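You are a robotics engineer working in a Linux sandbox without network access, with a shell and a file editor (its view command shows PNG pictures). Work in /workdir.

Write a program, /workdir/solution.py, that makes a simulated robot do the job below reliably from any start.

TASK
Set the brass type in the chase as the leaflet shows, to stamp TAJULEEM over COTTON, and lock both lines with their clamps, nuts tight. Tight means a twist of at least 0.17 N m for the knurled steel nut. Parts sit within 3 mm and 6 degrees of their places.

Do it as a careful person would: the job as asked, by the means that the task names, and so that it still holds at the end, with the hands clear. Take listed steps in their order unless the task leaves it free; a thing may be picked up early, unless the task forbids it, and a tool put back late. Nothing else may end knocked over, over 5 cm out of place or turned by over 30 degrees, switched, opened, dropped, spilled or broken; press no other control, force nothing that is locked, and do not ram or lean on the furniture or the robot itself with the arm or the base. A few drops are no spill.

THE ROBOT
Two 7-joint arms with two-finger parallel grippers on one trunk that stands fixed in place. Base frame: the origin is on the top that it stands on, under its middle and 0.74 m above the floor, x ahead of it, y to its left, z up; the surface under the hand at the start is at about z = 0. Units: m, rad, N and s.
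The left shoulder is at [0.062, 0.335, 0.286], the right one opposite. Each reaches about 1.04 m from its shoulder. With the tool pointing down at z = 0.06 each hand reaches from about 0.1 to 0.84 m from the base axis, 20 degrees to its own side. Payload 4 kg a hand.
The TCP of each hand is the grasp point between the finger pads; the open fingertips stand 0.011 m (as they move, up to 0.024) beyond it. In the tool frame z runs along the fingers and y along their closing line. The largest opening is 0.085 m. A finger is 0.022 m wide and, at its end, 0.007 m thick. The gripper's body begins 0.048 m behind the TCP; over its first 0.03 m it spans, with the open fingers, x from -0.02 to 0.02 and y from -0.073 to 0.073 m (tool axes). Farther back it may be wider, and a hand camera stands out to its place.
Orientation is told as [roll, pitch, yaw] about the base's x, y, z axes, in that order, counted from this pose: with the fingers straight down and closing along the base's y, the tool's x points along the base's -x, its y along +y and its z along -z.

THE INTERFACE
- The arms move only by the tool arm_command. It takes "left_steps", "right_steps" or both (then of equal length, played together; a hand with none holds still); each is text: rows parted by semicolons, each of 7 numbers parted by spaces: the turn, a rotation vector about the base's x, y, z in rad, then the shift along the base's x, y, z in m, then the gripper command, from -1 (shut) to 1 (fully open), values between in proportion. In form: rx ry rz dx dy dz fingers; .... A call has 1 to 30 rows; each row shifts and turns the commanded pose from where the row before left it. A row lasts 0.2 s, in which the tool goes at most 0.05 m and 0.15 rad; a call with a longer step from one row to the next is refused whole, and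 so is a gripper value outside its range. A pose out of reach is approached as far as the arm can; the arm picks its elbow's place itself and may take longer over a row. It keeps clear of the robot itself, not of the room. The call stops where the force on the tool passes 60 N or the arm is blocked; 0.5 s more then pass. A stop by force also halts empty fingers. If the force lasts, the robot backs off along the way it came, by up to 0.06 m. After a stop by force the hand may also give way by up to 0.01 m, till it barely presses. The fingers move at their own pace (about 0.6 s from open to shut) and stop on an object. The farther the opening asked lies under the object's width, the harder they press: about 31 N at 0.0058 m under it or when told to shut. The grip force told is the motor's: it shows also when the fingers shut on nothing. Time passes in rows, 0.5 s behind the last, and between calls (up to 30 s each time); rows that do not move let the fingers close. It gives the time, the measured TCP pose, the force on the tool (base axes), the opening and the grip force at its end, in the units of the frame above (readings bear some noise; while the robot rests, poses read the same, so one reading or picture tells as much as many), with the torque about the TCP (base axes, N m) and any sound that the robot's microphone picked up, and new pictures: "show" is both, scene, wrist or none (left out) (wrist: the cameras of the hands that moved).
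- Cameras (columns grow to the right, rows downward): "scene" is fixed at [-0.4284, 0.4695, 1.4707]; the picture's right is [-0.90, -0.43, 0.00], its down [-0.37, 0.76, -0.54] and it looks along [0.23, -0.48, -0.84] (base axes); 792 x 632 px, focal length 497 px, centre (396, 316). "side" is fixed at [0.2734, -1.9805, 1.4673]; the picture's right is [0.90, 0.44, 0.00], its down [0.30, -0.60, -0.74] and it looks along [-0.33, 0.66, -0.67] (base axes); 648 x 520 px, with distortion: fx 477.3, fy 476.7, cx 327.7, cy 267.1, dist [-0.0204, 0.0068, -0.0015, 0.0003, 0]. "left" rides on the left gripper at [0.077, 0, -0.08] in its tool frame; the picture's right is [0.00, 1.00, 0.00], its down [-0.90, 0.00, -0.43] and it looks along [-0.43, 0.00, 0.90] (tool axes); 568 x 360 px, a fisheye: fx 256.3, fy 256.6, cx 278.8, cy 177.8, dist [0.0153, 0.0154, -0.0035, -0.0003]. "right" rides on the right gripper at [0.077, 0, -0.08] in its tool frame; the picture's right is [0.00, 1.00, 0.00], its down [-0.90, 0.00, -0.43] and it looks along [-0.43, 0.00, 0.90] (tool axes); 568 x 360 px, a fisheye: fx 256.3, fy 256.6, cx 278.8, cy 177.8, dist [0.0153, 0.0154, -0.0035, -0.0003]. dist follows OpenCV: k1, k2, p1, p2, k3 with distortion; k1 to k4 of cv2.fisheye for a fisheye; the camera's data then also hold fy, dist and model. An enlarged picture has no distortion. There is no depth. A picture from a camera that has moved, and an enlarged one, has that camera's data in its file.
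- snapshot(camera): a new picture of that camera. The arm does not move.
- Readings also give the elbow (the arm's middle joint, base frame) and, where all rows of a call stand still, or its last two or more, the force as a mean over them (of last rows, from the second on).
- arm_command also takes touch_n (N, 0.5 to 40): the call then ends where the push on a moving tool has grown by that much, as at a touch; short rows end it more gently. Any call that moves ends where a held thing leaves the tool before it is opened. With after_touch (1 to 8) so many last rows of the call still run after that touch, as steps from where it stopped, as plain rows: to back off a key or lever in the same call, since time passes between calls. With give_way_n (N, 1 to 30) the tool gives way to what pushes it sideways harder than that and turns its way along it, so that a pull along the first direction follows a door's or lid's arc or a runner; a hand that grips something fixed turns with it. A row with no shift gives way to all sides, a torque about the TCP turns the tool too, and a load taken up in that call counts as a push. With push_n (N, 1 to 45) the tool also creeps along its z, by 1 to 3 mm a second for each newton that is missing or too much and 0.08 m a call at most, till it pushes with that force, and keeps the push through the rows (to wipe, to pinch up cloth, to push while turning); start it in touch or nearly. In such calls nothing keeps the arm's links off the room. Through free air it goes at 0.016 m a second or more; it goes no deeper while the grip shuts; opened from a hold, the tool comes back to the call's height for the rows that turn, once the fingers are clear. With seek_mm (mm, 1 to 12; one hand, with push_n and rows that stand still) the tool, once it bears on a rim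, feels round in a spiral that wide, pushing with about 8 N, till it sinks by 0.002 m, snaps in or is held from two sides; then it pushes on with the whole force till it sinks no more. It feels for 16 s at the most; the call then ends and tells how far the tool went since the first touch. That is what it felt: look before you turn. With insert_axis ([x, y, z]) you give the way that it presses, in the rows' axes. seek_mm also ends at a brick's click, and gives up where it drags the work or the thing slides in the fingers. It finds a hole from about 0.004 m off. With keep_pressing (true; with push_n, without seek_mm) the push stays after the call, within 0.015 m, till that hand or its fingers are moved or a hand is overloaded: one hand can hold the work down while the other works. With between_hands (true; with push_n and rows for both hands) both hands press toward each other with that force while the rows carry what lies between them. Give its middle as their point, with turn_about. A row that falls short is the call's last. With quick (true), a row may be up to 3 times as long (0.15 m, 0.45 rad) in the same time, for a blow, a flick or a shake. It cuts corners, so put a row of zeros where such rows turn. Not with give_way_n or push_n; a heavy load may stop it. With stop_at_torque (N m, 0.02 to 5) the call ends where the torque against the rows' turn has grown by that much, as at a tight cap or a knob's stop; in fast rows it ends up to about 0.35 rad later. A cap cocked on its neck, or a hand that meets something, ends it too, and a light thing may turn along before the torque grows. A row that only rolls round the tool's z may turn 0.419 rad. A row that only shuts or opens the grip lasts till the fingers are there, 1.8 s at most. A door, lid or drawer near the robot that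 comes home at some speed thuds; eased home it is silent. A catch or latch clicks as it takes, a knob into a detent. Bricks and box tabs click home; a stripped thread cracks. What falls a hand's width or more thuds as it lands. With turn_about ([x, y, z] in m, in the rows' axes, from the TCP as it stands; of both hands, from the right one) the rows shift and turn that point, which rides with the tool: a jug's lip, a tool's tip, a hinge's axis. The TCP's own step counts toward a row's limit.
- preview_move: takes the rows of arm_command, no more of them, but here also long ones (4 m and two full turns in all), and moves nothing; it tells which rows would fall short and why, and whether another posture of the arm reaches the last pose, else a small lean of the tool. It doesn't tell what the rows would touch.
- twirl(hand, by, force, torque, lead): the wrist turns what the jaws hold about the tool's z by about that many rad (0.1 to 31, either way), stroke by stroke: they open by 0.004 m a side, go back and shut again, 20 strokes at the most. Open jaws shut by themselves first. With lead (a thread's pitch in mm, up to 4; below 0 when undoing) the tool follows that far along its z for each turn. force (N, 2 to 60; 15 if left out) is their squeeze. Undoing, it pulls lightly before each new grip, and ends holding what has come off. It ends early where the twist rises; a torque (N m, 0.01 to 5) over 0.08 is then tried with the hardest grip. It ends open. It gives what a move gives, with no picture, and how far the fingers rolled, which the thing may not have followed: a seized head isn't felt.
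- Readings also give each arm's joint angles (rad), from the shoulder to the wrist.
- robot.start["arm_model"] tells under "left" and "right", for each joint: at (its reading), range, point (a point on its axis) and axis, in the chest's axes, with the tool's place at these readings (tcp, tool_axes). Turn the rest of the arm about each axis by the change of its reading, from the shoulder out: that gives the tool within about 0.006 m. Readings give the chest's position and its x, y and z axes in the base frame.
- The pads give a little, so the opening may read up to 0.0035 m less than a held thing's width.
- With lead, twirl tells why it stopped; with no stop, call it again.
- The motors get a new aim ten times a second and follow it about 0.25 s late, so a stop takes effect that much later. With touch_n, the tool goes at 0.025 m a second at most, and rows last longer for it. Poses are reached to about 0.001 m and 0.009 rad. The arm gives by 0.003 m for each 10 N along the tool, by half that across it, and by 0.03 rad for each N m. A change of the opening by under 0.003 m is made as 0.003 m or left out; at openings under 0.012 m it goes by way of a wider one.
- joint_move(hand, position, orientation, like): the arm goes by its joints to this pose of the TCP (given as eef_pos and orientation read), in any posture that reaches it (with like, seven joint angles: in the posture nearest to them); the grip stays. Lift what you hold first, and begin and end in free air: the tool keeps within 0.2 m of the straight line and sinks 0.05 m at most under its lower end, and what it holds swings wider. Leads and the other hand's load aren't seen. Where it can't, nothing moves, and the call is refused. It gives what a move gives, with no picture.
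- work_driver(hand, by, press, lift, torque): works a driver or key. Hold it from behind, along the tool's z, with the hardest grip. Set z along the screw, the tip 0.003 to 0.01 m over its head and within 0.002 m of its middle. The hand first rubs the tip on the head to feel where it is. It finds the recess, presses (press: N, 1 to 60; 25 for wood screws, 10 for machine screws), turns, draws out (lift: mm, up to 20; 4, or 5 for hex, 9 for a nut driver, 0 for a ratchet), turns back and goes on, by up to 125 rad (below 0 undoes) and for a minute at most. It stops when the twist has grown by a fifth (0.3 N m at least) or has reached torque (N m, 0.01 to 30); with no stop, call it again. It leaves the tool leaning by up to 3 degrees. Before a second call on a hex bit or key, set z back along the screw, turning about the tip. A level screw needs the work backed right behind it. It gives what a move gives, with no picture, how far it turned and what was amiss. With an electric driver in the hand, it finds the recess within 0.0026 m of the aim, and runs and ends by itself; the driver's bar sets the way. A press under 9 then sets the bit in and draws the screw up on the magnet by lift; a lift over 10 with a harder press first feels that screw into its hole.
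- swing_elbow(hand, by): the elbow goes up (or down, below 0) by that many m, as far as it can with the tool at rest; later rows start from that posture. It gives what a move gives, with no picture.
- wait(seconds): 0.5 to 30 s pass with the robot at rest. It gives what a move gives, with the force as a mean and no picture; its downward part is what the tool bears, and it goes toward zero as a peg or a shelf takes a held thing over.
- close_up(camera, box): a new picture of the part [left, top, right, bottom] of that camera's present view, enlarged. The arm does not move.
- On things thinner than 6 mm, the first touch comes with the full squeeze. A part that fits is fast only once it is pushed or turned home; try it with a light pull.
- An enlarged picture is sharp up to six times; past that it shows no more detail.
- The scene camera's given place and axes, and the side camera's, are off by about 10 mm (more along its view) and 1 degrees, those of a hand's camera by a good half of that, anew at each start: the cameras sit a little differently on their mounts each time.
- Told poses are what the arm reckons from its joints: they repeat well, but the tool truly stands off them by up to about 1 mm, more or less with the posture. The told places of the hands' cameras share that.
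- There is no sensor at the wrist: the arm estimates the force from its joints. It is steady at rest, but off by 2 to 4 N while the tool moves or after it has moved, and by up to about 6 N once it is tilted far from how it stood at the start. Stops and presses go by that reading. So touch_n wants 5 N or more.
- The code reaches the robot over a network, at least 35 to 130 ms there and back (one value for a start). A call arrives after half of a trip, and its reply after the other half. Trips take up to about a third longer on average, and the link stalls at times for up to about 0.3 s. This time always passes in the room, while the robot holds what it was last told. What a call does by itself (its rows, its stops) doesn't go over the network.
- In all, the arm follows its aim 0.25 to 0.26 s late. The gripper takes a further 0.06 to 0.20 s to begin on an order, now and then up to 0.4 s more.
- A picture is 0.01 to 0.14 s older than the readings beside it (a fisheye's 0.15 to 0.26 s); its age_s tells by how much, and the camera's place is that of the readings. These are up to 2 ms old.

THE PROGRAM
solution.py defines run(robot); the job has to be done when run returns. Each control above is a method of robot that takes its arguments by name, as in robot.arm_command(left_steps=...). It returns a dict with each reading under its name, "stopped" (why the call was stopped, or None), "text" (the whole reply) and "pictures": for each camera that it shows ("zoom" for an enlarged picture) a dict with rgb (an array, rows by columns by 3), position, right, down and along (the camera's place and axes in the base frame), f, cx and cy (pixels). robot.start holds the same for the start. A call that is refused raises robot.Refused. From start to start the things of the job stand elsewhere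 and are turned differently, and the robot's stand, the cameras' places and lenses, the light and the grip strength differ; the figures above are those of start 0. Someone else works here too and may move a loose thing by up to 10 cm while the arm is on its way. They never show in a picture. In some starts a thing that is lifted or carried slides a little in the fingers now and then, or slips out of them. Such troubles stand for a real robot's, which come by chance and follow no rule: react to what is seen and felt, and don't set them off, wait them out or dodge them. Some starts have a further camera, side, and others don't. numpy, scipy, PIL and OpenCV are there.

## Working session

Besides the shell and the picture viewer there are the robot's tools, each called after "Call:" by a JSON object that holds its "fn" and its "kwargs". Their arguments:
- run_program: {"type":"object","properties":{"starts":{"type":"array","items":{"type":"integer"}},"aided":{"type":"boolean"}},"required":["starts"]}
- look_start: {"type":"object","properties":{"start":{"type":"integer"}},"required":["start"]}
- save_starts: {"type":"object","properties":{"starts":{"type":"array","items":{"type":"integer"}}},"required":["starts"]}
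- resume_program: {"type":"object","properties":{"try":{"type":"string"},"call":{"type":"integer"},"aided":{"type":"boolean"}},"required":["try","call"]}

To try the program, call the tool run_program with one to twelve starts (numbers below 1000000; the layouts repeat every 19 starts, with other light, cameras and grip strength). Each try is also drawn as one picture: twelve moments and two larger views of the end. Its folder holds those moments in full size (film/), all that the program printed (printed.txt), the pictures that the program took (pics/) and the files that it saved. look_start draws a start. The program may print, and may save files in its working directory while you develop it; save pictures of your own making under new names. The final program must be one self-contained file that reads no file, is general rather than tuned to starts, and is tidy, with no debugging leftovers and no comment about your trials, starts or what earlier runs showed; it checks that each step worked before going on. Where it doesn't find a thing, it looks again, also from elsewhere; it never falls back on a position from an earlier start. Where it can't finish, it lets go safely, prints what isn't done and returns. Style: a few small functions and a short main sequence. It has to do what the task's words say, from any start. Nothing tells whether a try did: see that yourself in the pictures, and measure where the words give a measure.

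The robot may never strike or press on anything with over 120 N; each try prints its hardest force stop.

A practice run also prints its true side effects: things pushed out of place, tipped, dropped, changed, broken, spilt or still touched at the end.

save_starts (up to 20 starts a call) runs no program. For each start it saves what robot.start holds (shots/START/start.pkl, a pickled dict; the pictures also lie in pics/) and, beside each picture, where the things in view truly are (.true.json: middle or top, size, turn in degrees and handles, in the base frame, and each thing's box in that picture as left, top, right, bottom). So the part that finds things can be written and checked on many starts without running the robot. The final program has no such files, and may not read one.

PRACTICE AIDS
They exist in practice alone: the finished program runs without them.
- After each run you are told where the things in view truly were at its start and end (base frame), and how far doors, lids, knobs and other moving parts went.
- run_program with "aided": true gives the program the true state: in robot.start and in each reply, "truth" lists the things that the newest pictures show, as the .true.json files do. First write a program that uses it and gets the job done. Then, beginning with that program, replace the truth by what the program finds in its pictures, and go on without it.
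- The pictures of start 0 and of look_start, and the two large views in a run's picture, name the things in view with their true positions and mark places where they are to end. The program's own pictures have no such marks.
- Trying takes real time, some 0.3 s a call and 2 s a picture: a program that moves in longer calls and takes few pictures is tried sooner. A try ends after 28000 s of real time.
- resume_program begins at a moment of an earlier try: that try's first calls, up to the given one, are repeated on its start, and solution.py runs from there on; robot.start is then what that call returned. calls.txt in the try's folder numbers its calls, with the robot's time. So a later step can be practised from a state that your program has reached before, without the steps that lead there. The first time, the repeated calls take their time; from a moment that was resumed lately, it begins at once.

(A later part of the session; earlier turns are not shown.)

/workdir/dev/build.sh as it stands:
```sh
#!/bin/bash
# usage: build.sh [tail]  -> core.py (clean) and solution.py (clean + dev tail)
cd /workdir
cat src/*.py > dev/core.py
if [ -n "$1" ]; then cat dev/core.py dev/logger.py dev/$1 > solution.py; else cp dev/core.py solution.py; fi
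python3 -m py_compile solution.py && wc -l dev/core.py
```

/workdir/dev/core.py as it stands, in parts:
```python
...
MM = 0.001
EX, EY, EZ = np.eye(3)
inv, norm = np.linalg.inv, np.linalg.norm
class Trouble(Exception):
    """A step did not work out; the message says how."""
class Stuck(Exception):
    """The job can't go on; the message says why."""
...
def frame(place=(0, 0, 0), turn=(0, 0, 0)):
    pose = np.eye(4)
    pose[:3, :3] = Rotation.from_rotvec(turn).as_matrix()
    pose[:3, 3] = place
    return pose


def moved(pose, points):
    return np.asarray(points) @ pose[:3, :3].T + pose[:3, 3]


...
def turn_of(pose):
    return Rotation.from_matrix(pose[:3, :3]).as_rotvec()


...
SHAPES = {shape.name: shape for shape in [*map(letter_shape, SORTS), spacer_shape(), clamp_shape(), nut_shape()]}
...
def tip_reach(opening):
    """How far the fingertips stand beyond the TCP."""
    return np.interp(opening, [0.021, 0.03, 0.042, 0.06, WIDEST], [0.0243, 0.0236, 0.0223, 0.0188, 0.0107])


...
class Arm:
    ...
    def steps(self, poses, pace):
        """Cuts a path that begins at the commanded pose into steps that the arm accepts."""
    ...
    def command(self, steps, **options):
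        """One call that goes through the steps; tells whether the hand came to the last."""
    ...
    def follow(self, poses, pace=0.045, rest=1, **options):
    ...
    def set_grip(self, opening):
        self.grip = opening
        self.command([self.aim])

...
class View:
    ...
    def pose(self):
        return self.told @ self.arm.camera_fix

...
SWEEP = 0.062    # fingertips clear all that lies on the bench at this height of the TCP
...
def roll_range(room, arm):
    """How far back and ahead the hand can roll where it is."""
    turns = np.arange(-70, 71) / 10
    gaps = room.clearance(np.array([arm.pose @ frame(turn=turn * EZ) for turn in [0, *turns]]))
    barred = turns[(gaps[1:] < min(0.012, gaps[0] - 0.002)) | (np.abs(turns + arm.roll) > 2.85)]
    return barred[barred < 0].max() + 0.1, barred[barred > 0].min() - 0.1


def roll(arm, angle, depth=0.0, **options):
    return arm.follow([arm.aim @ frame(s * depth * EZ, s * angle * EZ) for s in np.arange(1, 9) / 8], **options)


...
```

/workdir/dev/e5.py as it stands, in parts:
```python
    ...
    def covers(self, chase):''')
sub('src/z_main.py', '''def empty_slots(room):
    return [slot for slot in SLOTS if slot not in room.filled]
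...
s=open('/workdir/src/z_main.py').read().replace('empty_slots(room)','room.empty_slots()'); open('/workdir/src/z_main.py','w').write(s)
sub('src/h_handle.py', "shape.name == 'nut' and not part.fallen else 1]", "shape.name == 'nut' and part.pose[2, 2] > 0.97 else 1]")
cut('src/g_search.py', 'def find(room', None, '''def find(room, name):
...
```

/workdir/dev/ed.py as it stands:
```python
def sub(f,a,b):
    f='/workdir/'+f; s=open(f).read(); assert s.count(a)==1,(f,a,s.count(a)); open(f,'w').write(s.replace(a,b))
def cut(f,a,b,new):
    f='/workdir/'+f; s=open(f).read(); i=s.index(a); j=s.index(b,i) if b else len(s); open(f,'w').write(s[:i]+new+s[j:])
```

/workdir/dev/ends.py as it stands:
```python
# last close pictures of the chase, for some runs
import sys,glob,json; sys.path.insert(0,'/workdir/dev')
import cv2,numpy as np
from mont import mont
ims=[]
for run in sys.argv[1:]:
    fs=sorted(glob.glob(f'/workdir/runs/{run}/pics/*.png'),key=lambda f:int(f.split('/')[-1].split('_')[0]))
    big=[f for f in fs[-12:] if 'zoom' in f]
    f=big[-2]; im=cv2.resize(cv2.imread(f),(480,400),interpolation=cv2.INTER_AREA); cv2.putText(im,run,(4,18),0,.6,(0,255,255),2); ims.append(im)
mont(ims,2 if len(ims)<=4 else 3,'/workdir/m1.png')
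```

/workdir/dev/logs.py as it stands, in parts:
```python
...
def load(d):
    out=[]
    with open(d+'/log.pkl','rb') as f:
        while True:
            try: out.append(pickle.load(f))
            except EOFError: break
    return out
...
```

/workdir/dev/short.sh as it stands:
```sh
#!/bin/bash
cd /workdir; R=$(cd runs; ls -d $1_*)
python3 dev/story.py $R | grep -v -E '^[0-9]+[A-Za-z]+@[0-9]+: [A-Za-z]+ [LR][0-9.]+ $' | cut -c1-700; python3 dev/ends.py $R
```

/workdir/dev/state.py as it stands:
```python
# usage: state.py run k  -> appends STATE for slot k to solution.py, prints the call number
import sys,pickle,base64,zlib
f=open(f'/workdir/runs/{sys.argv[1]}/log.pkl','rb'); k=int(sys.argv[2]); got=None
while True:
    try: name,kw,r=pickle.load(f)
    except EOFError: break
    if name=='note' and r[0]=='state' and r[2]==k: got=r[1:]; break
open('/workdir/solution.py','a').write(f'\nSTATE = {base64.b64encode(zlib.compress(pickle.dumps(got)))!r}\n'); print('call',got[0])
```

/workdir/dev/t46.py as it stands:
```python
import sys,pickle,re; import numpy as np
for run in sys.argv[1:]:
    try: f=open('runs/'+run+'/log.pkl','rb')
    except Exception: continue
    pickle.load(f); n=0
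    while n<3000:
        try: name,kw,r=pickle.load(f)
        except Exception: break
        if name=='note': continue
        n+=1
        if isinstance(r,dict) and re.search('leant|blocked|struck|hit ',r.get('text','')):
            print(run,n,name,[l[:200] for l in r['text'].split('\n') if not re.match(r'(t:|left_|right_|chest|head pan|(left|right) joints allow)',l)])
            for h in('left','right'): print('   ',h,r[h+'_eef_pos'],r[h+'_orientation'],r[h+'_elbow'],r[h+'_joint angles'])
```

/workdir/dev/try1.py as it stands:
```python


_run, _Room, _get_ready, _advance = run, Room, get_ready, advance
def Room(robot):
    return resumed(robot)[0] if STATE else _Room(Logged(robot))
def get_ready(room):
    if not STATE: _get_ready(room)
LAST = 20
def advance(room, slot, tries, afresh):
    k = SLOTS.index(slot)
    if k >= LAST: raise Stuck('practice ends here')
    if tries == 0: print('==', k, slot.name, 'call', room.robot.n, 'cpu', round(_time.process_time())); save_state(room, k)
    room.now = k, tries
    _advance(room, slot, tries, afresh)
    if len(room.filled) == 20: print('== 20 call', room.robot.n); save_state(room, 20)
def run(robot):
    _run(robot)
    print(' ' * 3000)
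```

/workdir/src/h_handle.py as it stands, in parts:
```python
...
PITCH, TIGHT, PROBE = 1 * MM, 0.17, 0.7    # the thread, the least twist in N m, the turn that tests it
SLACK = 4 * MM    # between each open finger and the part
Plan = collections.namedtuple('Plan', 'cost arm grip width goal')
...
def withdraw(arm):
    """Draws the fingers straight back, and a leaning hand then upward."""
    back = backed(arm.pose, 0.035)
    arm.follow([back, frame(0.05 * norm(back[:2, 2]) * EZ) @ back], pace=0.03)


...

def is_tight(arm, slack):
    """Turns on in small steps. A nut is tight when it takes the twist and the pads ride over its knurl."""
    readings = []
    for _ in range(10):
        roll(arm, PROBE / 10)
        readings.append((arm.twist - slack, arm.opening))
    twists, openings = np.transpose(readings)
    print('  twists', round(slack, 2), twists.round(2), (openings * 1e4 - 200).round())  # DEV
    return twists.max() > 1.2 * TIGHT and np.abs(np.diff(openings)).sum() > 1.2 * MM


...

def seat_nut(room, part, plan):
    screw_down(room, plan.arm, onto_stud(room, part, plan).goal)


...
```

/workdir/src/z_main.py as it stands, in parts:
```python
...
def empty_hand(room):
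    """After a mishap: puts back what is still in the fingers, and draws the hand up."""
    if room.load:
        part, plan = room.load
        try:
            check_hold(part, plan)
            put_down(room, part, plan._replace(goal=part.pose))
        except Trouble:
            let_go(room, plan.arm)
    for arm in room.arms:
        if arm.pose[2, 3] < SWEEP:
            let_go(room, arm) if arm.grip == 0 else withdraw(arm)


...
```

```bash
cd /workdir && grep -v "^sits\|^  at" runs/049_start14/printed.txt | cut -c1-230 | head -60
```

```text
== 18 nut call 896 cpu 1
examined nut [ 0.404 -0.117  0.009] 0.92 -> ('nut', np.float64(0.81))
take left 0.38 seen 0.85 [ 0.8  0.3 -0. ]
gripped 24.0 23.4 [-0.     -0.0002 -0.0002]
aim 0.72 [ 0.1  0.2 -0.3] [-0.  -0.2 -0. ] chase 0.63 [ 1.5 -0.3 -0. ] [0.   0.01 0.09]
  stud [0.2 0.1 6.9] [1.  2.1 5.8]
  twists 0.03 [0.11 0.12 0.09 0.06 0.18 0.08 0.07 0.1  0.01 0.03] [37. 37. 37. 32. 32. 32. 32. 32. 32. 32.]
  twists -0.05 [0.07 0.07 0.15 0.09 0.13 0.15 0.16 0.19 0.04 0.05] [27. 27. 27. 27. 27. 27. 27. 27. 27. 27.]
  twists 0.1 [-0.05 -0.02  0.03  0.02  0.09  0.02  0.06 -0.01 -0.04 -0.07] [37. 37. 37. 37. 37. 37. 37. 37. 37. 37.]
  twists 0.05 [ 0.08  0.09  0.03  0.02  0.06 -0.02  0.04  0.02  0.12  0.12] [40. 40. 40. 40. 40. 40. 40. 40. 40. 40.]
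  twists 0.1 [ 0.07  0.05 -0.03 -0.01 -0.07 -0.07  0.   -0.08 -0.03  0.06] [32. 32. 32. 27. 27. 27. 27. 27. 27. 27.]
  twists 0.02 [ 0.05  0.05  0.08  0.08  0.09  0.   -0.03  0.08  0.08  0.08] [27. 27. 27. 27. 27. 27. 27. 27. 27. 27.]
  twists -0.01 [0.16 0.24 0.14 0.15 0.16 0.16 0.08 0.07 0.09 0.06] [37. 37. 37. 37. 37. 37. 37. 37. 37. 37.]
  twists -0.02 [0.14 0.1  0.09 0.08 0.13 0.1  0.06 0.01 0.03 0.15] [40. 40. 40. 40. 40. 40. 40. 40. 40. 40.]
  twists 0.01 [0.14 0.13 0.19 0.24 0.2  0.05 0.29 0.42 0.34 0.22] [40. 40. 40. 37. 37. 32. 27. 32. 37. 40.]
  twists 0.06 [-0.01  0.08  0.15  0.21  0.12  0.02 -0.07 -0.14 -0.09 -0.1 ] [32. 27. 32. 37. 37. 40. 40. 40. 37. 32.]
open [-0.01  0.02 -0.02 -0.06  0.03 -0.03 -0.01  0.05]
shut [ 0.05  0.07 21.9 ]
first 0.20 0.11 0.08 -0.08 0.02 0.20 0.41 0.43 0.16 0.07 0.25 0.16 0.19 0.11 0.00 0.00 0.01 -0.03 0.15 0.23 0.26 0.26 0.27 0.18 0.13 0.16 0.11 0.05 0.05 -0.10
mean 0.13 -0.05 -0.05 -0.11 -0.03 0.16 0.32 0.33 0.12 0.14 0.10 0.08 0.08 0.04 0.05 -0.02 -0.15 -0.13 0.11 0.18 0.19 0.24 0.17 0.21 0.10 0.05 0.03 -0.09 -0.08 -0.13
std 0.04 0.09 0.09 0.09 0.04 0.07 0.03 0.05 0.06 0.04 0.06 0.09 0.09 0.11 0.06 0.06 0.05 0.02 0.01 0.03 0.03 0.06 0.05 0.02 0.05 0.02 0.05 0.02 0.07 0.05
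grip 22.0 21.6 21.4 22.0 21.3 21.6 21.6 22.5 21.9 22.0 22.0 21.9 21.9 21.2 21.7 21.8 21.5 21.7 21.5 22.0 21.7 21.7 22.0 22.1 21.8 21.9 21.9 21.4 22.1 21.8
opening 24.0 23.7 23.7 23.2 23.2 22.7 23.2 23.2 23.7 23.7 24.0 24.0 24.0 24.0 23.7 23.7 23.2 22.7 22.7 23.2 23.7 23.7 23.7 24.0 24.0 24.0 24.0 23.7 23.7 23.2
lag -2249.6 -2349.6 1614.3 -2552.6 -3894.1 -3991.1 -3655.4 -3986.9 -3859.4 -3959.4 -3892.1 -3992.1 -4097.1 -4314.6 -4230.5 -4451.1 -4184.9 -4309.3 -4044.6 -4505.3 -4684.9 -4342.6 -4445.6 -4547.6 -4647.6 746.0 647.0 405.3 650.7 206
opened [-0.06  0.01  0.1 ]
open [0.1  0.1  0.06 0.09 0.06 0.04 0.12 0.1 ]
shut [ 0.06  0.07 22.2 ]
first 0.14 0.19 0.07 0.04 0.15 0.21 0.40 0.23 0.32 0.24 0.29 0.27 0.27 0.28 0.27 0.24 0.16 0.19 0.24 0.29 0.33 0.28 0.25 0.25 0.20 0.02 0.08 0.13 0.07 -0.02
mean 0.09 0.10 0.00 -0.03 0.10 0.16 0.28 0.20 0.18 0.11 0.21 0.10 0.22 0.12 0.16 0.14 0.08 0.02 0.13 0.16 0.21 0.09 0.15 0.17 0.07 -0.10 0.01 0.02 -0.03 -0.04
std 0.03 0.06 0.04 0.07 0.02 0.10 0.08 0.09 0.10 0.12 0.05 0.13 0.12 0.05 0.08 0.06 0.08 0.09 0.06 0.10 0.03 0.03 0.08 0.07 0.07 0.04 0.09 0.08 0.06 0.07
grip 21.6 22.0 21.7 21.7 21.6 21.6 21.8 21.8 21.5 22.1 21.7 21.5 21.5 21.3 21.9 22.4 21.3 22.5 21.4 21.8 21.6 21.4 21.6 22.2 22.0 22.0 21.7 22.0 21.8 21.6
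opening 24.0 23.7 23.7 23.2 22.7 22.7 23.2 23.7 23.7 24.0 24.0 24.0 24.0 23.7 23.7 23.7 23.2 22.7 23.2 23.2 23.7 23.7 24.0 24.0 24.0 24.0 23.7 23.7 23.2 23.2
lag -3108.3 -3052.7 -3147.7 -2918.4 2706.2 2241.5 2510.2 -3319.4 -3416.4 -3516.4 -3617.4 -3719.4 -3490.1 -3593.1 -3688.1 -3788.1 -3662.8 -3988.1 1867.8 1766.8 1418.1 1567.8 1468.8 1364.8 1396.9 1415.5 1316.5 1398.1 1299.1 1202.1
opened [0.06 0.   0.1 ]
['t: 1971.4', 'fingers rolled: 3.002', 'strokes: 3']
Stopped, as done. Not done: nut, nut
swung 1438 0.197 0.247 0.268
                                                                                                                                                                                                                                      
```

```bash
cd /workdir && python3 - <<'EOF'
import pickle,glob,numpy as np
out=[]
for d in sorted(glob.glob('runs/0[34]*')):
    try: f=open(d+'/log.pkl','rb'); pickle.load(f)
    except Exception: continue
    g={'left':[], 'right':[]}
    for n in range(400):
        try: name,kw,r=pickle.load(f)
        except Exception: break
        if isinstance(r,dict) and 'left_grip_force' in r:
            for h in g:
                if r[h+'_grip_force']>10: g[h].append(r[h+'_grip_force'])
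    v=g['left']+g['right']
    if v: out.append((d[5:].split('_start')[1],round(float(np.median(v)))))
print(dict(out))
EOF
cat dev/try1.py > dev/nuttest.py && cat >> dev/nuttest.py <<'EOF'
_let_go = let_go
def trial(room, arm, limit, step, shut=True, total=1.5):
    arm.set_grip(0.0334); roll(arm, max(roll_range(room, arm)[0], -total - 0.2) if roll_range(room, arm)[1] < total + 0.2 else 0.01)
    if shut: arm.set_grip(0)
    start = arm.pose
    arm.command([arm.aim @ frame(turn=k * step * EZ) for k in range(1, int(total / step) + 1)], stop_at_torque=limit)
    r = room.robot.last
    print('limit', limit, 'step', step, 'shut', shut, 'turned', round(turn_of(inv(start) @ arm.pose)[2], 2), 'twist', round(arm.twist, 2), 'w', arm.opening, (r['stopped'] or '')[:110])
def let_go(room, arm):
    if room.load is None and arm.grip == 0:
        for step in (0.06, 0.14):
            for limit in (0.1, 0.15, 0.2, 0.25):
                trial(room, arm, limit, step, False)
            for limit in (0.2, 0.25, 0.3, 0.35, 0.4, 0.5, 0.6):
                trial(room, arm, limit, step); trial(room, arm, limit, step)
        _let_go(room, arm); raise Stuck('done')
    _let_go(room, arm)
EOF
dev/build.sh nuttest.py && python3 dev/state.py 045_start14 18
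```

```text
{'0': 25, '5': 35, '6': 22, '7': 43, '8': 32, '9': 24, '1': 22, '3': 39, '4': 29, '19': 37, '21': 24, '23': 37, '24': 20, '25': 28, '27': 39, '2': 22, '20': 21, '22': 32, '26': 36, '28': 41, '42': 25, '39': 33, '41': 27, '45': 28, '46': 33, '47': 41, '61': 42, '57': 26, '59': 21, '63': 42, '64': 39, '65': 43, '66': 25, '13': 36, '14': 22, '16': 42, '17': 41, '18': 28, '34': 45}
1835 dev/core.py
call 896
```

Call:
{"fn": "resume_program", "kwargs": {"try": "045_start14", "call": 896}}

```text
start 14: the program ran to its end; ended at 1988 s after 414 calls; force stops 0; side effects: none; picture: runs/050_start14/film.png
truly, at the start (base frame, m): brass t letter middle [0.461, 0.099, 0.012], turned 22.0 degrees; brass a letter middle [0.374, 0.091, 0.012], turned 48.0 degrees; brass j letter middle [0.008, 0.133, 0.012], turned -144.0 degrees; brass u letter middle [0.266, -0.133, 0.012], turned 5.0 degrees; brass l letter middle [0.063, 0.034, 0.021], turned -159.0 degrees; brass e letter middle [0.526, -0.13, 0.012], turned -18.0 degrees; brass e letter middle [0.634, 0.014, 0.02], turned 80.0 degrees; brass m letter middle [0.277, 0.103, 0.012], turned 10.0 degrees; blue wedge clamp middle [0.279, -0.266, 0.01], turned 152.0 degrees; blank spacer middle [0.228, 0.093, 0.01], turned -140.0 degrees; brass c letter middle [0.115, -0.142, 0.012], turned -112.0 degrees; brass o letter middle [0.52, 0.106, 0.012], turned -76.0 degrees; brass t letter middle [0.043, -0.209, 0.012], turned 151.0 degrees; brass t letter middle [0.635, -0.251, 0.012], turned -27.0 degrees; brass o letter middle [0.217, -0.107, 0.012], turned -63.0 degrees; brass n letter middle [0.655, -0.101, 0.011], turned -167.0 degrees
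truly, at the end (base frame, m): brass t letter middle [0.406, -0.021, 0.02], turned 0.0 degrees; brass a letter middle [0.435, 0.03, 0.02], turned 0.0 degrees; brass j letter middle [0.421, 0.031, 0.02], turned 0.0 degrees; brass u letter middle [0.407, 0.031, 0.02], turned 0.0 degrees; brass l letter middle [0.393, 0.031, 0.02], turned 0.0 degrees; brass e letter middle [0.381, 0.031, 0.02], turned 0.0 degrees; brass e letter middle [0.367, 0.031, 0.02], turned 0.0 degrees; brass m letter middle [0.351, 0.031, 0.02], turned 0.0 degrees; blue wedge clamp middle [0.313, -0.021, 0.018], turned 0.0 degrees; blank spacer middle [0.347, -0.021, 0.018], turned 180.0 degrees; brass c letter middle [0.438, -0.021, 0.02], turned 0.0 degrees; brass o letter middle [0.422, -0.021, 0.02], turned 0.0 degrees; brass t letter middle [0.45, 0.03, 0.02], turned 0.0 degrees; brass t letter middle [0.392, -0.021, 0.02], turned 0.0 degrees; brass o letter middle [0.377, -0.021, 0.02], turned 0.0 degrees; brass n letter middle [0.36, -0.021, 0.02], turned 180.0 degrees
```

```bash
cd /workdir && grep "^limit" runs/050_start14/printed.txt | cut -c1-150
```

```text
limit 0.1 step 0.06 shut False turned 1.5 twist 0.17 w 0.0333 
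limit 0.15 step 0.06 shut False turned 1.5 twist 0.11 w 0.0333 
limit 0.2 step 0.06 shut False turned 1.5 twist 0.01 w 0.0333 
limit 0.25 step 0.06 shut False turned 1.5 twist 0.08 w 0.0333 
limit 0.2 step 0.06 shut True turned 0.17 twist 0.09 w 0.0232 stopped in row 5 (left hand): the torque grew by the amount asked; the commanded pose is
limit 0.2 step 0.06 shut True turned 0.01 twist 0.08 w 0.0232 stopped in row 2 (left hand): the torque grew by the amount asked; the commanded pose is
limit 0.25 step 0.06 shut True turned 0.82 twist 0.05 w 0.024 stopped in row 14 (left hand): the torque grew by the amount asked; the commanded pose i
limit 0.25 step 0.06 shut True turned 0.24 twist 0.02 w 0.0227 stopped in row 6 (left hand): the torque grew by the amount asked; the commanded pose i
limit 0.3 step 0.06 shut True turned 0.05 twist 0.09 w 0.0232 stopped in row 2 (left hand): the torque grew by the amount asked; the commanded pose is
limit 0.3 step 0.06 shut True turned 1.5 twist 0.17 w 0.024 
limit 0.35 step 0.06 shut True turned 1.5 twist 0.29 w 0.0237 
limit 0.35 step 0.06 shut True turned 1.02 twist 0.13 w 0.0232 stopped in row 18 (left hand): the torque grew by the amount asked; the commanded pose 
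limit 0.4 step 0.06 shut True turned 1.5 twist 0.18 w 0.024 
limit 0.4 step 0.06 shut True turned 1.5 twist 0.37 w 0.0237 
limit 0.5 step 0.06 shut True turned 1.5 twist -0.03 w 0.0232 
limit 0.5 step 0.06 shut True turned 1.49 twist 0.24 w 0.024 
limit 0.6 step 0.06 shut True turned 1.5 twist 0.23 w 0.0237 
limit 0.6 step 0.06 shut True turned 1.51 twist 0.04 w 0.0232 
limit 0.1 step 0.14 shut False turned 1.4 twist 0.0 w 0.0333 
limit 0.15 step 0.14 shut False turned 1.41 twist -0.02 w 0.0333 
limit 0.2 step 0.14 shut False turned 1.17 twist 0.21 w 0.0333 stopped in row 9 (left hand): the torque grew by the amount asked; the commanded pose i
limit 0.25 step 0.14 shut False turned 1.4 twist 0.1 w 0.0333 
limit 0.2 step 0.14 shut True turned 1.4 twist -0.01 w 0.0232 
limit 0.2 step 0.14 shut True turned 0.56 twist 0.08 w 0.0232 stopped in row 6 (left hand): the torque grew by the amount asked; the commanded pose is
limit 0.25 step 0.14 shut True turned 0.02 twist 0.14 w 0.0232 stopped in row 2 (left hand): the torque grew by the amount asked; the commanded pose i
limit 0.25 step 0.14 shut True turned 1.23 twist 0.14 w 0.0232 stopped in row 10 (left hand): the torque grew by the amount asked; the commanded pose 
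limit 0.3 step 0.14 shut True turned 1.1 twist 0.12 w 0.0232 stopped in row 10 (left hand): the torque grew by the amount asked; the commanded pose is
limit 0.3 step 0.14 shut True turned 1.4 twist 0.28 w 0.024 
limit 0.35 step 0.14 shut True turned 1.4 twist -0.07 w 0.0232 
limit 0.35 step 0.14 shut True turned 1.4 twist 0.17 w 0.024 
limit 0.4 step 0.14 shut True turned 1.41 twist 0.1 w 0.0232 
limit 0.4 step 0.14 shut True turned 1.4 twist 0.07 w 0.024 
limit 0.5 step 0.14 shut True turned 1.4 twist 0.01 w 0.0227 
limit 0.5 step 0.14 shut True turned 1.39 twist 0.2 w 0.024 
limit 0.6 step 0.14 shut True turned 1.4 twist 0.24 w 0.0227 
limit 0.6 step 0.14 shut True turned 1.39 twist 0.12 w 0.024 
```

```bash
cd /workdir && python3 - <<'EOF'
import sys; sys.path.insert(0,'dev')
from ed import *
f='src/h_handle.py'
cut(f,"def is_tight(arm, slack):","def seat_nut(",'''def probe_nut(arm):
    """Turns on in small steps. Gives the greatest twist, and whether the nut stood still under the hardest grip.

    If it does, the pads ride over its knurl and the opening goes up and down.
    """
    readings = []
    for _ in range(10):
        roll(arm, PROBE / 10)
        readings.append((arm.twist, arm.opening))
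    twists, openings = np.transpose(readings)
    print('  twists', twists.round(2), (openings * 1e4 - 200).round())  # DEV
    return twists.max(), np.abs(np.diff(openings)).sum() > 1.2 * MM


def screw_down(room, arm, seat):
    """Turns the nut on a stud toward its seat, stroke by stroke, until it stands still and has taken the twist."""
    width = SHAPES['nut'].size[0]
    place = moved(seat, [0, 0, 3 * MM + tip_reach(width)])
    room.load, held = None, []
    for _ in range(STROKES):
        arm.set_grip(width + 10 * MM)
        if not arm.follow([frame(place - arm.aim[:3, 3]) @ arm.aim], pace=0.005, rest=0, touch_n=15):
            raise Trouble('the fingers did not get down round the nut')
        roll(arm, max(roll_range(room, arm)[0], -1.2 if held else -5))
        slack, stroke = arm.twist, 0.2 if held else np.clip(roll_range(room, arm)[1] - PROBE, 0, 4)
        arm.set_grip(0)
        if abs(arm.opening - width) > 4 * MM or not roll(arm, stroke, 1 * MM + PITCH * stroke / (2 * np.pi)):
            raise Trouble('the nut does not turn on its stud')
        twist, still = probe_nut(arm)
        held = held + [twist - slack] if still else []
        print('  at', round(slack, 2), ((arm.pose[:3, 3] - place) / MM).round(1), arm.force.round())  # DEV
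        if len(held) > 1 and max(held) > 1.2 * TIGHT:
            return let_go(room, arm)
    raise Stuck('a nut does not get tight')


''')
sub(f,"SLACK = 4 * MM ","STROKES = 30\nSLACK = 4 * MM ")
sub('src/z_main.py',"""        if arm.pose[2, 3] < SWEEP:
            let_go(room, arm) if arm.grip == 0 else withdraw(arm)
""","""        if arm.grip == 0:
            let_go(room, arm)
        if arm.pose[2, 3] < SWEEP:
            withdraw(arm)
""")
EOF
sed -n '/^def empty_hand/,/^def stand_clear/p' src/z_main.py; dev/build.sh try1.py
```

```text
def empty_hand(room):
    """After a mishap: puts back what is still in the fingers, and draws the hand up."""
    if room.load:
        part, plan = room.load
        try:
            check_hold(part, plan)
            put_down(room, part, plan._replace(goal=part.pose))
        except Trouble:
            let_go(room, plan.arm)
    for arm in room.arms:
        if arm.grip == 0:
            let_go(room, arm)
        if arm.pose[2, 3] < SWEEP:
            withdraw(arm)


def stand_clear(room):
1840 dev/core.py
```

Call:
{"fn": "run_program", "kwargs": {"starts": [115,117,122,128,129,131]}}

```text
start 115: the program ran to its end; ended at 1556 s after 1137 calls; force stops 0; side effects: none; picture: runs/051_start115/film.png
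truly, at the start (base frame, m): brass t letter middle [0.263, -0.104, 0.012], turned -68.0 degrees; brass a letter middle [0.733, -0.13, 0.012], turned -79.0 degrees; brass j letter middle [0.192, 0.074, 0.012], turned 24.0 degrees; brass u letter middle [0.643, -0.029, 0.02], turned -76.0 degrees; brass l letter middle [0.388, -0.139, 0.012], turned 62.0 degrees; brass e letter middle [0.515, -0.116, 0.012], turned 152.0 degrees; brass e letter middle [0.535, -0.272, 0.012], turned 68.0 degrees; brass m letter middle [0.095, -0.101, 0.012], turned -169.0 degrees; blue wedge clamp middle [0.173, 0.181, 0.01], turned 109.0 degrees; blank spacer middle [0.275, -0.205, 0.01], turned 127.0 degrees; brass c letter middle [0.046, -0.137, 0.012], turned 147.0 degrees; brass o letter middle [0.438, -0.115, 0.012], turned 144.0 degrees; brass t letter middle [0.161, -0.097, 0.011], turned 6.0 degrees; brass t letter middle [0.249, 0.081, 0.012], turned -10.0 degrees; brass o letter middle [0.131, -0.189, 0.012], turned -163.0 degrees; brass n letter middle [0.669, 0.074, 0.012], turned 91.0 degrees
truly, at the end (base frame, m): brass t letter middle [0.45, 0.032, 0.02], turned 0.0 degrees; brass a letter middle [0.435, 0.032, 0.02], turned 0.0 degrees; brass j letter middle [0.421, 0.032, 0.02], turned 0.0 degrees; brass u letter middle [0.407, 0.032, 0.02], turned 0.0 degrees; brass l letter middle [0.393, 0.032, 0.02], turned 0.0 degrees; brass e letter middle [0.381, 0.032, 0.02], turned 0.0 degrees; brass e letter middle [0.367, 0.032, 0.02], turned 0.0 degrees; brass m letter middle [0.351, 0.031, 0.02], turned 0.0 degrees; blue wedge clamp middle [0.312, -0.02, 0.018], turned 0.0 degrees; blank spacer middle [0.451, -0.021, 0.018], turned 180.0 degrees; brass c letter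 middle [0.438, -0.021, 0.02], turned 0.0 degrees; brass o letter middle [0.377, -0.021, 0.02], turned 180.0 degrees; brass t letter middle [0.393, -0.021, 0.02], turned 0.0 degrees; brass t letter middle [0.407, -0.021, 0.02], turned 0.0 degrees; brass o letter middle [0.422, -0.021, 0.02], turned 0.0 degrees; brass n letter middle [0.36, -0.021, 0.02], turned 0.0 degrees

start 117: the program ran to its end; ended at 2710 s after 1728 calls; force stops 0; side effects: gluer low1 was pushed out of place; picture: runs/051_start117/film.png
truly, at the start (base frame, m): brass t letter middle [0.257, -0.143, 0.012], turned -104.0 degrees; brass a letter middle [0.313, -0.288, 0.02], turned -105.0 degrees; brass j letter middle [0.447, 0.068, 0.012], turned -71.0 degrees; brass u letter middle [0.44, -0.148, 0.012], turned -36.0 degrees; brass l letter middle [0.234, 0.05, 0.012], turned -148.0 degrees; brass e letter middle [0.161, -0.314, 0.012], turned 116.0 degrees; brass e letter middle [0.411, -0.327, 0.007], turned -34.0 degrees; brass m letter middle [0.476, -0.002, 0.012], turned -180.0 degrees; blue wedge clamp middle [0.197, -0.238, 0.01], turned -21.0 degrees; blank spacer middle [0.252, 0.003, 0.01], turned 16.0 degrees; brass c letter middle [0.24, -0.091, 0.012], turned -171.0 degrees; brass o letter middle [0.093, -0.432, 0.012], turned 117.0 degrees; brass t letter middle [0.255, 0.145, 0.007], turned -32.0 degrees; brass t letter middle [0.306, -0.498, 0.012], turned 33.0 degrees; brass o letter middle [0.438, 0.164, 0.012], turned 128.0 degrees; brass n letter middle [0.422, -0.542, 0.012], turned -64.0 degrees
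truly, at the end (base frame, m): brass t letter middle [0.381, -0.2, 0.02], turned -90.0 degrees; brass a letter middle [0.381, -0.185, 0.02], turned -90.0 degrees; brass j letter middle [0.381, -0.171, 0.02], turned -90.0 degrees; brass u letter middle [0.381, -0.157, 0.02], turned -90.0 degrees; brass l letter middle [0.381, -0.143, 0.02], turned -90.0 degrees; brass e letter middle [0.381, -0.117, 0.02], turned -90.0 degrees; brass e letter middle [0.381, -0.131, 0.02], turned -90.0 degrees; brass m letter middle [0.381, -0.101, 0.02], turned -90.0 degrees; blue wedge clamp middle [0.329, -0.061, 0.018], turned -91.0 degrees; brass c letter middle [0.329, -0.188, 0.02], turned -90.0 degrees; brass o letter middle [0.329, -0.172, 0.02], turned -90.0 degrees; brass t letter middle [0.329, -0.143, 0.02], turned -90.0 degrees; brass t letter middle [0.329, -0.157, 0.02], turned -90.0 degrees; brass o letter middle [0.33, -0.127, 0.02], turned 90.0 degrees; brass n letter middle [0.33, -0.11, 0.02], turned -90.0 degrees; blank spacer middle [0.329, -0.097, 0.018], turned 90.0 degrees

start 122: the program ran to its end; ended at 2434 s after 1572 calls; force stops 0; side effects: none; picture: runs/051_start122/film.png
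truly, at the start (base frame, m): brass t letter middle [0.24, -0.25, 0.012], turned 15.0 degrees; brass a letter middle [0.273, -0.096, 0.012], turned 54.0 degrees; brass j letter middle [0.438, -0.034, 0.012], turned 96.0 degrees; brass u letter middle [0.437, -0.35, 0.012], turned 166.0 degrees; brass l letter middle [0.431, 0.107, 0.012], turned -130.0 degrees; brass e letter middle [0.455, -0.483, 0.012], turned 118.0 degrees; brass e letter middle [0.229, -0.48, 0.012], turned -23.0 degrees; brass m letter middle [0.15, 0.087, 0.012], turned 150.0 degrees; blue wedge clamp middle [0.111, 0.004, 0.01], turned -114.0 degrees; blank spacer middle [0.436, -0.2, 0.01], turned -169.0 degrees; brass c letter middle [0.539, 0.243, 0.012], turned -96.0 degrees; brass o letter middle [0.435, -0.265, 0.012], turned -123.0 degrees; brass t letter middle [0.322, 0.31, 0.012], turned 119.0 degrees; brass t letter middle [0.122, -0.208, 0.012], turned -149.0 degrees; brass o letter middle [0.441, -0.129, 0.012], turned 125.0 degrees; brass n letter middle [0.163, -0.368, 0.012], turned -99.0 degrees
truly, at the end (base frame, m): brass t letter middle [0.381, -0.2, 0.02], turned -90.0 degrees; brass a letter middle [0.381, -0.185, 0.02], turned -90.0 degrees; brass j letter middle [0.381, -0.171, 0.02], turned -90.0 degrees; brass u letter middle [0.381, -0.157, 0.02], turned -90.0 degrees; brass l letter middle [0.381, -0.143, 0.02], turned -90.0 degrees; brass e letter middle [0.381, -0.131, 0.02], turned -90.0 degrees; brass e letter middle [0.381, -0.117, 0.02], turned -90.0 degrees; brass m letter middle [0.381, -0.101, 0.02], turned -90.0 degrees; blue wedge clamp middle [0.381, -0.062, 0.018], turned -90.0 degrees; blank spacer middle [0.329, -0.201, 0.018], turned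 90.0 degrees; brass c letter middle [0.329, -0.188, 0.02], turned -90.0 degrees; brass o letter middle [0.329, -0.172, 0.02], turned -90.0 degrees; brass t letter middle [0.329, -0.157, 0.02], turned -90.0 degrees; brass t letter middle [0.329, -0.143, 0.02], turned -90.0 degrees; brass o letter middle [0.329, -0.127, 0.02], turned -90.0 degrees; brass n letter middle [0.329, -0.11, 0.02], turned 90.0 degrees

start 128: the program ran to its end; ended at 2098 s after 1443 calls; force stops 0; side effects: none; picture: runs/051_start128/film.png
truly, at the start (base frame, m): brass t letter middle [0.461, 0.099, 0.012], turned 22.0 degrees; brass a letter middle [0.374, 0.091, 0.012], turned 48.0 degrees; brass u letter middle [0.266, -0.133, 0.012], turned 5.0 degrees; brass l letter middle [0.063, 0.034, 0.021], turned -159.0 degrees; brass e letter middle [0.526, -0.13, 0.012], turned -18.0 degrees; brass e letter middle [0.634, 0.014, 0.02], turned 80.0 degrees; brass m letter middle [0.277, 0.103, 0.012], turned 10.0 degrees; blue wedge clamp middle [0.279, -0.266, 0.01], turned 152.0 degrees; blank spacer middle [0.228, 0.093, 0.01], turned -140.0 degrees; brass c letter middle [0.115, -0.142, 0.012], turned -112.0 degrees; brass o letter middle [0.52, 0.106, 0.012], turned -76.0 degrees; brass t letter middle [0.043, -0.209, 0.012], turned 151.0 degrees; brass t letter middle [0.635, -0.251, 0.012], turned -27.0 degrees; brass o letter middle [0.217, -0.107, 0.012], turned -63.0 degrees; brass n letter middle [0.655, -0.101, 0.011], turned -167.0 degrees; blank spacer middle [0.357, -0.105, 0.01], turned 90.0 degrees
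truly, at the end (base frame, m): brass t letter middle [0.449, 0.031, 0.02], turned 0.0 degrees; brass a letter middle [0.434, 0.031, 0.02], turned 0.0 degrees; brass j letter middle [0.42, 0.031, 0.02], turned 0.0 degrees; brass u letter middle [0.407, 0.031, 0.02], turned 0.0 degrees; brass l letter middle [0.393, 0.031, 0.02], turned 0.0 degrees; brass e letter middle [0.38, 0.031, 0.02], turned 0.0 degrees; brass e letter middle [0.367, 0.031, 0.02], turned 0.0 degrees; brass m letter middle [0.35, 0.031, 0.02], turned 0.0 degrees; blue wedge clamp middle [0.312, -0.021, 0.018], turned -1.0 degrees; blank spacer middle [0.346, -0.021, 0.018], turned 180.0 degrees; brass c letter middle [0.438, -0.021, 0.02], turned 0.0 degrees; brass o letter middle [0.376, -0.021, 0.02], turned 0.0 degrees; brass t letter middle [0.406, -0.021, 0.02], turned 0.0 degrees; brass t letter middle [0.392, -0.021, 0.02], turned 0.0 degrees; brass o letter middle [0.422, -0.021, 0.02], turned 0.0 degrees; brass n letter middle [0.36, -0.021, 0.02], turned 180.0 degrees

start 129: the program ran to its end; ended at 1377 s after 1026 calls; force stops 0; side effects: none; picture: runs/051_start129/film.png
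truly, at the start (base frame, m): brass t letter middle [0.745, -0.163, 0.012], turned 25.0 degrees; brass a letter middle [0.446, -0.256, 0.012], turned -84.0 degrees; brass j letter middle [0.173, -0.072, 0.023], turned 178.0 degrees; brass u letter middle [0.633, -0.147, 0.012], turned 26.0 degrees; brass l letter middle [0.331, -0.199, 0.012], turned 0.0 degrees; brass e letter middle [0.653, -0.106, 0.012], turned -17.0 degrees; brass e letter middle [0.723, 0.149, 0.012], turned -64.0 degrees; brass m letter middle [0.289, 0.102, 0.012], turned 74.0 degrees; blue wedge clamp middle [0.19, -0.139, 0.01], turned -71.0 degrees; blank spacer middle [0.248, -0.164, 0.01], turned 132.0 degrees; brass c letter middle [0.112, -0.069, 0.022], turned 155.0 degrees; brass o letter middle [0.467, -0.076, 0.012], turned -10.0 degrees; brass t letter middle [0.38, -0.106, 0.012], turned 24.0 degrees; brass t letter middle [0.407, -0.161, 0.012], turned -13.0 degrees; brass o letter middle [0.547, -0.097, 0.012], turned 60.0 degrees; brass n letter middle [0.46, 0.113, 0.012], turned -60.0 degrees
truly, at the end (base frame, m): brass t letter middle [0.45, 0.031, 0.02], turned 0.0 degrees; brass a letter middle [0.434, 0.031, 0.02], turned 0.0 degrees; brass j letter middle [0.421, 0.031, 0.02], turned 0.0 degrees; brass u letter middle [0.407, 0.031, 0.02], turned 0.0 degrees; brass l letter middle [0.393, 0.031, 0.02], turned 0.0 degrees; brass e letter middle [0.38, 0.031, 0.02], turned 0.0 degrees; brass e letter middle [0.367, 0.031, 0.02], turned 0.0 degrees; brass m letter middle [0.351, 0.03, 0.02], turned 0.0 degrees; blue wedge clamp middle [0.312, 0.03, 0.018], turned 0.0 degrees; blank spacer middle [0.451, -0.021, 0.018], turned -180.0 degrees; brass c letter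 middle [0.438, -0.022, 0.02], turned 0.0 degrees; brass o letter middle [0.377, -0.022, 0.02], turned 0.0 degrees; brass t letter middle [0.393, -0.022, 0.02], turned 0.0 degrees; brass t letter middle [0.407, -0.022, 0.02], turned 0.0 degrees; brass o letter middle [0.422, -0.021, 0.02], turned -180.0 degrees; brass n letter middle [0.36, -0.021, 0.02], turned 0.0 degrees

start 131: the program ran to its end; ended at 1706 s after 1190 calls; force stops 0; side effects: none; picture: runs/051_start131/film.png
truly, at the start (base frame, m): brass t letter middle [0.233, -0.242, 0.012], turned -144.0 degrees; brass a letter middle [0.156, 0.227, 0.012], turned -27.0 degrees; brass j letter middle [0.557, 0.455, 0.012], turned 19.0 degrees; brass u letter middle [0.465, -0.081, 0.012], turned -101.0 degrees; brass l letter middle [0.463, 0.23, 0.012], turned 75.0 degrees; brass e letter middle [0.15, -0.142, 0.012], turned 177.0 degrees; brass e letter middle [0.107, -0.095, 0.012], turned -14.0 degrees; brass m letter middle [0.439, -0.035, 0.012], turned -93.0 degrees; blue wedge clamp middle [0.216, 0.326, 0.01], turned -53.0 degrees; blank spacer middle [0.193, 0.141, 0.01], turned -74.0 degrees; brass c letter middle [0.143, 0.297, 0.012], turned 69.0 degrees; brass o letter middle [0.21, -0.13, 0.012], turned 64.0 degrees; brass t letter middle [0.299, 0.514, 0.012], turned -62.0 degrees; brass t letter middle [0.226, -0.17, 0.012], turned 44.0 degrees; brass o letter middle [0.265, 0.123, 0.012], turned 101.0 degrees; brass n letter middle [0.167, -0.213, 0.012], turned 161.0 degrees
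truly, at the end (base frame, m): brass t letter middle [0.329, 0.044, 0.02], turned -90.0 degrees; brass a letter middle [0.381, 0.016, 0.02], turned -90.0 degrees; brass j letter middle [0.381, 0.03, 0.02], turned -90.0 degrees; brass u letter middle [0.381, 0.044, 0.02], turned -90.0 degrees; brass l letter middle [0.381, 0.058, 0.02], turned -90.0 degrees; brass e letter middle [0.381, 0.084, 0.02], turned -90.0 degrees; brass e letter middle [0.381, 0.07, 0.02], turned -90.0 degrees; brass m letter middle [0.381, 0.1, 0.02], turned -90.0 degrees; blue wedge clamp middle [0.381, 0.139, 0.018], turned -89.0 degrees; blank spacer middle [0.329, 0.0, 0.018], turned 90.0 degrees; brass c letter middle [0.329, 0.013, 0.02], turned -90.0 degrees; brass o letter middle [0.329, 0.074, 0.02], turned 90.0 degrees; brass t letter middle [0.381, 0.001, 0.02], turned -90.0 degrees; brass t letter middle [0.329, 0.058, 0.02], turned -90.0 degrees; brass o letter middle [0.329, 0.029, 0.02], turned 90.0 degrees; brass n letter middle [0.329, 0.09, 0.02], turned 90.0 degrees
```

```bash
cd /workdir && dev/short.sh 051; grep -c "Both lines" runs/051*/printed.txt; python3 dev/t46.py $(ls runs | grep ^051); python3 dev/t47.py $(ls runs | grep ^051)
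```

```text
## 051_start115 lcal0.557 rcal0.623 
4L@166: L shift R0.7 L R1.1 
11T@420: T shift L1.3 T L0.9 
12T@477: block>T shift L1.9 T L1.1 
20call@: Both lines are locked.
## 051_start117 lcal0.536 rcal0.585 
5E@198: block>E shift R2.9 E R1.1 
6E@256: block>T block>M block>0 M O N T O C block>M block>0 O T O N C block>0 block>O block>0 block>0 block>0 block>0 block>0 block>0 loc0.34 loc0.47 [0.37 @420,-138,8] shift R1.9 E>0 M T O N C O block>T block>M block>0 block>0 T O N O C block>0 block>0 block>0 loc0.33 loc0.46 [0.41 @-73,-91,7] shift R1.6 !E is no longer where it was; loc0.34 E shift L2.5 E L0.9 
10O@909: O shift R2.6 O R1.1 
11T@970: T shift R1.7 !right hand did not get there; loc0.33 T shift R2.1 T R1.3 
12T@1075: T>0 T shift R3.0 T R1.2 
20call@: Both lines are locked.
## 051_start122 lcal0.547 rcal0.527 
2J@112: J shift L0.8 J L1.1 
3U@166: U R1.1 !fingers are empty; loc0.36 [0.22 @-36,-47,24] block>U shift L4.6 U L1.0 
4L@285: L shift L1.3 L L0.8 
5E@338: E R1.0 !fingers are empty; loc0.34 E R1.1 
6E@400: E shift R1.6 E R0.9 
10O@542: O shift R1.6 !fingers are empty; loc0.57 [0.82 @126,68,11] shift R1.4 loc0.33 O R0.9 
13O@711: O shift L1.4 O L0.7 
14N@764: N shift R2.8 !fingers are empty; loc0.32 block>N shift L1.5 N shift L2.2 N L1.0 
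16clamp@946: clamp shift L1.5 clamp L1.7 
17clamp@1011: clamp>0 clamp L1.8 
19nut@1235: nut shift R1.3 !fingers are empty; loc0.47 [0.68 @116,0,11] shift-NONE drag right 0.26 [-0. -1.  0.] [-0.  0. -1.] [ 1. -0. -0.] !there is no way to take hold of nut; loc0.51 [0.36 @127,2,8] shift R1.4 loc0.38 [0.21 @-36,-51,26] nut R0.5 
20call@: Both lines are locked.
## 051_start128 lcal0.531 rcal0.548 
0T@35: T shift L1.3 !T is no longer where it was; loc0.28 T L1.2 
2J@154: J shift R1.5 J R1.0 
4L@239: L shift-NONE !there is no way to take hold of L; loc0.27 L shift-NONE drag right 1.16 [-0.  1.  0.] [-0.56  0.   -0.83] [ 0.83 -0.   -0.56] !there is no way to take hold of L; loc0.33 L shift-NONE drag right 1.28 [0.16 0.99 0.  ] [-0.56  0.   -0.83] [ 0.83 -0.   -0.56] !there is no way to take hold of L; loc0.3 L shift-NONE drag right 1.24 [0.12 0.99 0.  ] [-0.56  0.   -0.83] [ 0.83 -0.   -0.56] !there is no way to take hold of L; loc0.29 block>L shift R3.1 L shift L2.8 L L1.5 
9C@604: C L0.7 !fingers are empty; loc0.33 C L0.8 
14N@799: block>N shift R1.9 N R0.8 
19nut@1161: nut L0.3 !nut does not turn on its stud; loc0.32 nut L0.4 
20call@: Both lines are locked.
## 051_start129 lcal0.564 rcal0.522 
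20call@: Both lines are locked.
## 051_start131 lcal0.582 rcal0.539 
0T@27: T L1.1 !fingers are empty; loc0.35 T L1.2 
2J@135: J shift L1.1 J L1.2 
4L@217: L shift R1.7 !fingers are empty; loc0.3 block>L shift R2.3 L shift R2.2 L R1.5 
7M@397: M shift L1.2 M L0.7 
9C@484: C shift R1.7 C R0.8 
20call@: Both lines are locked.
runs/051_start115/printed.txt:1
runs/051_start117/printed.txt:1
runs/051_start122/printed.txt:1
runs/051_start128/printed.txt:1
runs/051_start129/printed.txt:1
runs/051_start131/printed.txt:1
051_start115 689 arm_command ['the left upper arm leant on something, up to 49 N', 'hardest press of base, trunk or arm so far: 48 N']
    left [0.4246, 0.1897, 0.3836] [0.274, 0.299, -2.341] [0.0661, 0.3903, 0.702] [1.548, -0.154, 0.876, 1.78, 0.405, 1.168, -1.524]
    right [0.5772, -0.3346, 0.6594] [0.0, 0.797, 3.142] [0.0909, -0.334, 0.7049] [0.037, 0.072, 0.063, 0.927, -0.021, 1.346, 0.019]
051_start115 690 swing_elbow ['left hand out of reach, approached as far as the arm can: row 1', 'the left upper arm leant on something, up to 49 N', 'hardest press of base, trunk or arm so far: 49 N']
    left [0.4246, 0.1898, 0.3835] [0.274, 0.3, -2.339] [0.0661, 0.3903, 0.702] [1.546, -0.154, 0.873, 1.782, 0.408, 1.168, -1.531]
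    right [0.5771, -0.3345, 0.6595] [0.0, 0.799, 3.142] [0.0909, -0.334, 0.7049] [0.037, 0.072, 0.063, 0.927, -0.021, 1.346, 0.019]
051_start115 691 arm_command ['the left upper arm leant on something, up to 65 N', 'hardest press of base, trunk or arm so far: 63 N', 'stops so far: 1', 'stopped in row 2 (left hand): the arm was blocked (upper arm on something outside); the commanded pose is now the measured one']
    left [0.4339, 0.1954, 0.394] [0.271, 0.339, -2.372] [0.067, 0.3889, 0.702] [1.555, -0.152, 0.887, 1.758, 0.433, 1.178, -1.484]
    right [0.5769, -0.334, 0.6599] [0.002, 0.799, -3.142] [0.0909, -0.334, 0.7049] [0.037, 0.072, 0.063, 0.925, -0.021, 1.346, 0.019]
051_start115 692 arm_command ['the left upper arm leant on something, up to 6 N', 'hardest press of base, trunk or arm so far: 63 N', 'stops so far: 1']
    left [0.4855, 0.1642, 0.4122] [0.27, 0.329, -2.37] [0.0729, 0.2878, 0.7039] [1.47, 0.091, 1.059, 1.557, 0.127, 1.166, -1.182]
    right [0.5769, -0.334, 0.66] [0.002, 0.799, -3.142] [0.0909, -0.334, 0.7049] [0.037, 0.072, 0.063, 0.927, -0.021, 1.346, 0.019]
051_start115 end shoulder [0.061 0.335 0.286] mid [0.36  0.004] min gap 0.054 n<.08: 5 at 689 swing 0.18 yaw -0.2 [0.42 0.19 0.38]
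051_start117 acr shoulder [0.061 0.335 0.286] mid [ 0.352 -0.124] min gap 0.132 n<.08: 0 at 370 swing -0.04 yaw -0.0 [0.1  0.06 0.3 ]
051_start122 acr shoulder [0.059 0.335 0.286] mid [ 0.356 -0.104] min gap 0.096 n<.08: 0 at 955 swing 0.66 yaw 0.6 [0.28 0.1  0.39]
051_start128 end shoulder [0.061 0.335 0.286] mid [0.374 0.008] min gap 0.091 n<.08: 0 at 22 swing 0.10 yaw -1.0 [0.53 0.25 0.52]
051_start129 end shoulder [0.061 0.335 0.286] mid [0.368 0.   ] min gap 0.083 n<.08: 0 at 504 swing 0.03 yaw -0.1 [0.42 0.16 0.4 ]
051_start131 acr shoulder [0.061 0.335 0.286] mid [0.36  0.078] min gap 0.240 n<.08: 0 at 218 swing 0.46 yaw -0.0 [0.46 0.31 0.11]
2987 421 [-0.83 -0.45 -0.23 -0.19 -0.12  0.02  0.59] [-0.322 -0.113 -0.05  -0.026  0.058  0.22   0.307]
swing [-0.94 -0.48 -0.05  0.43  0.88  1.02  1.33]
```

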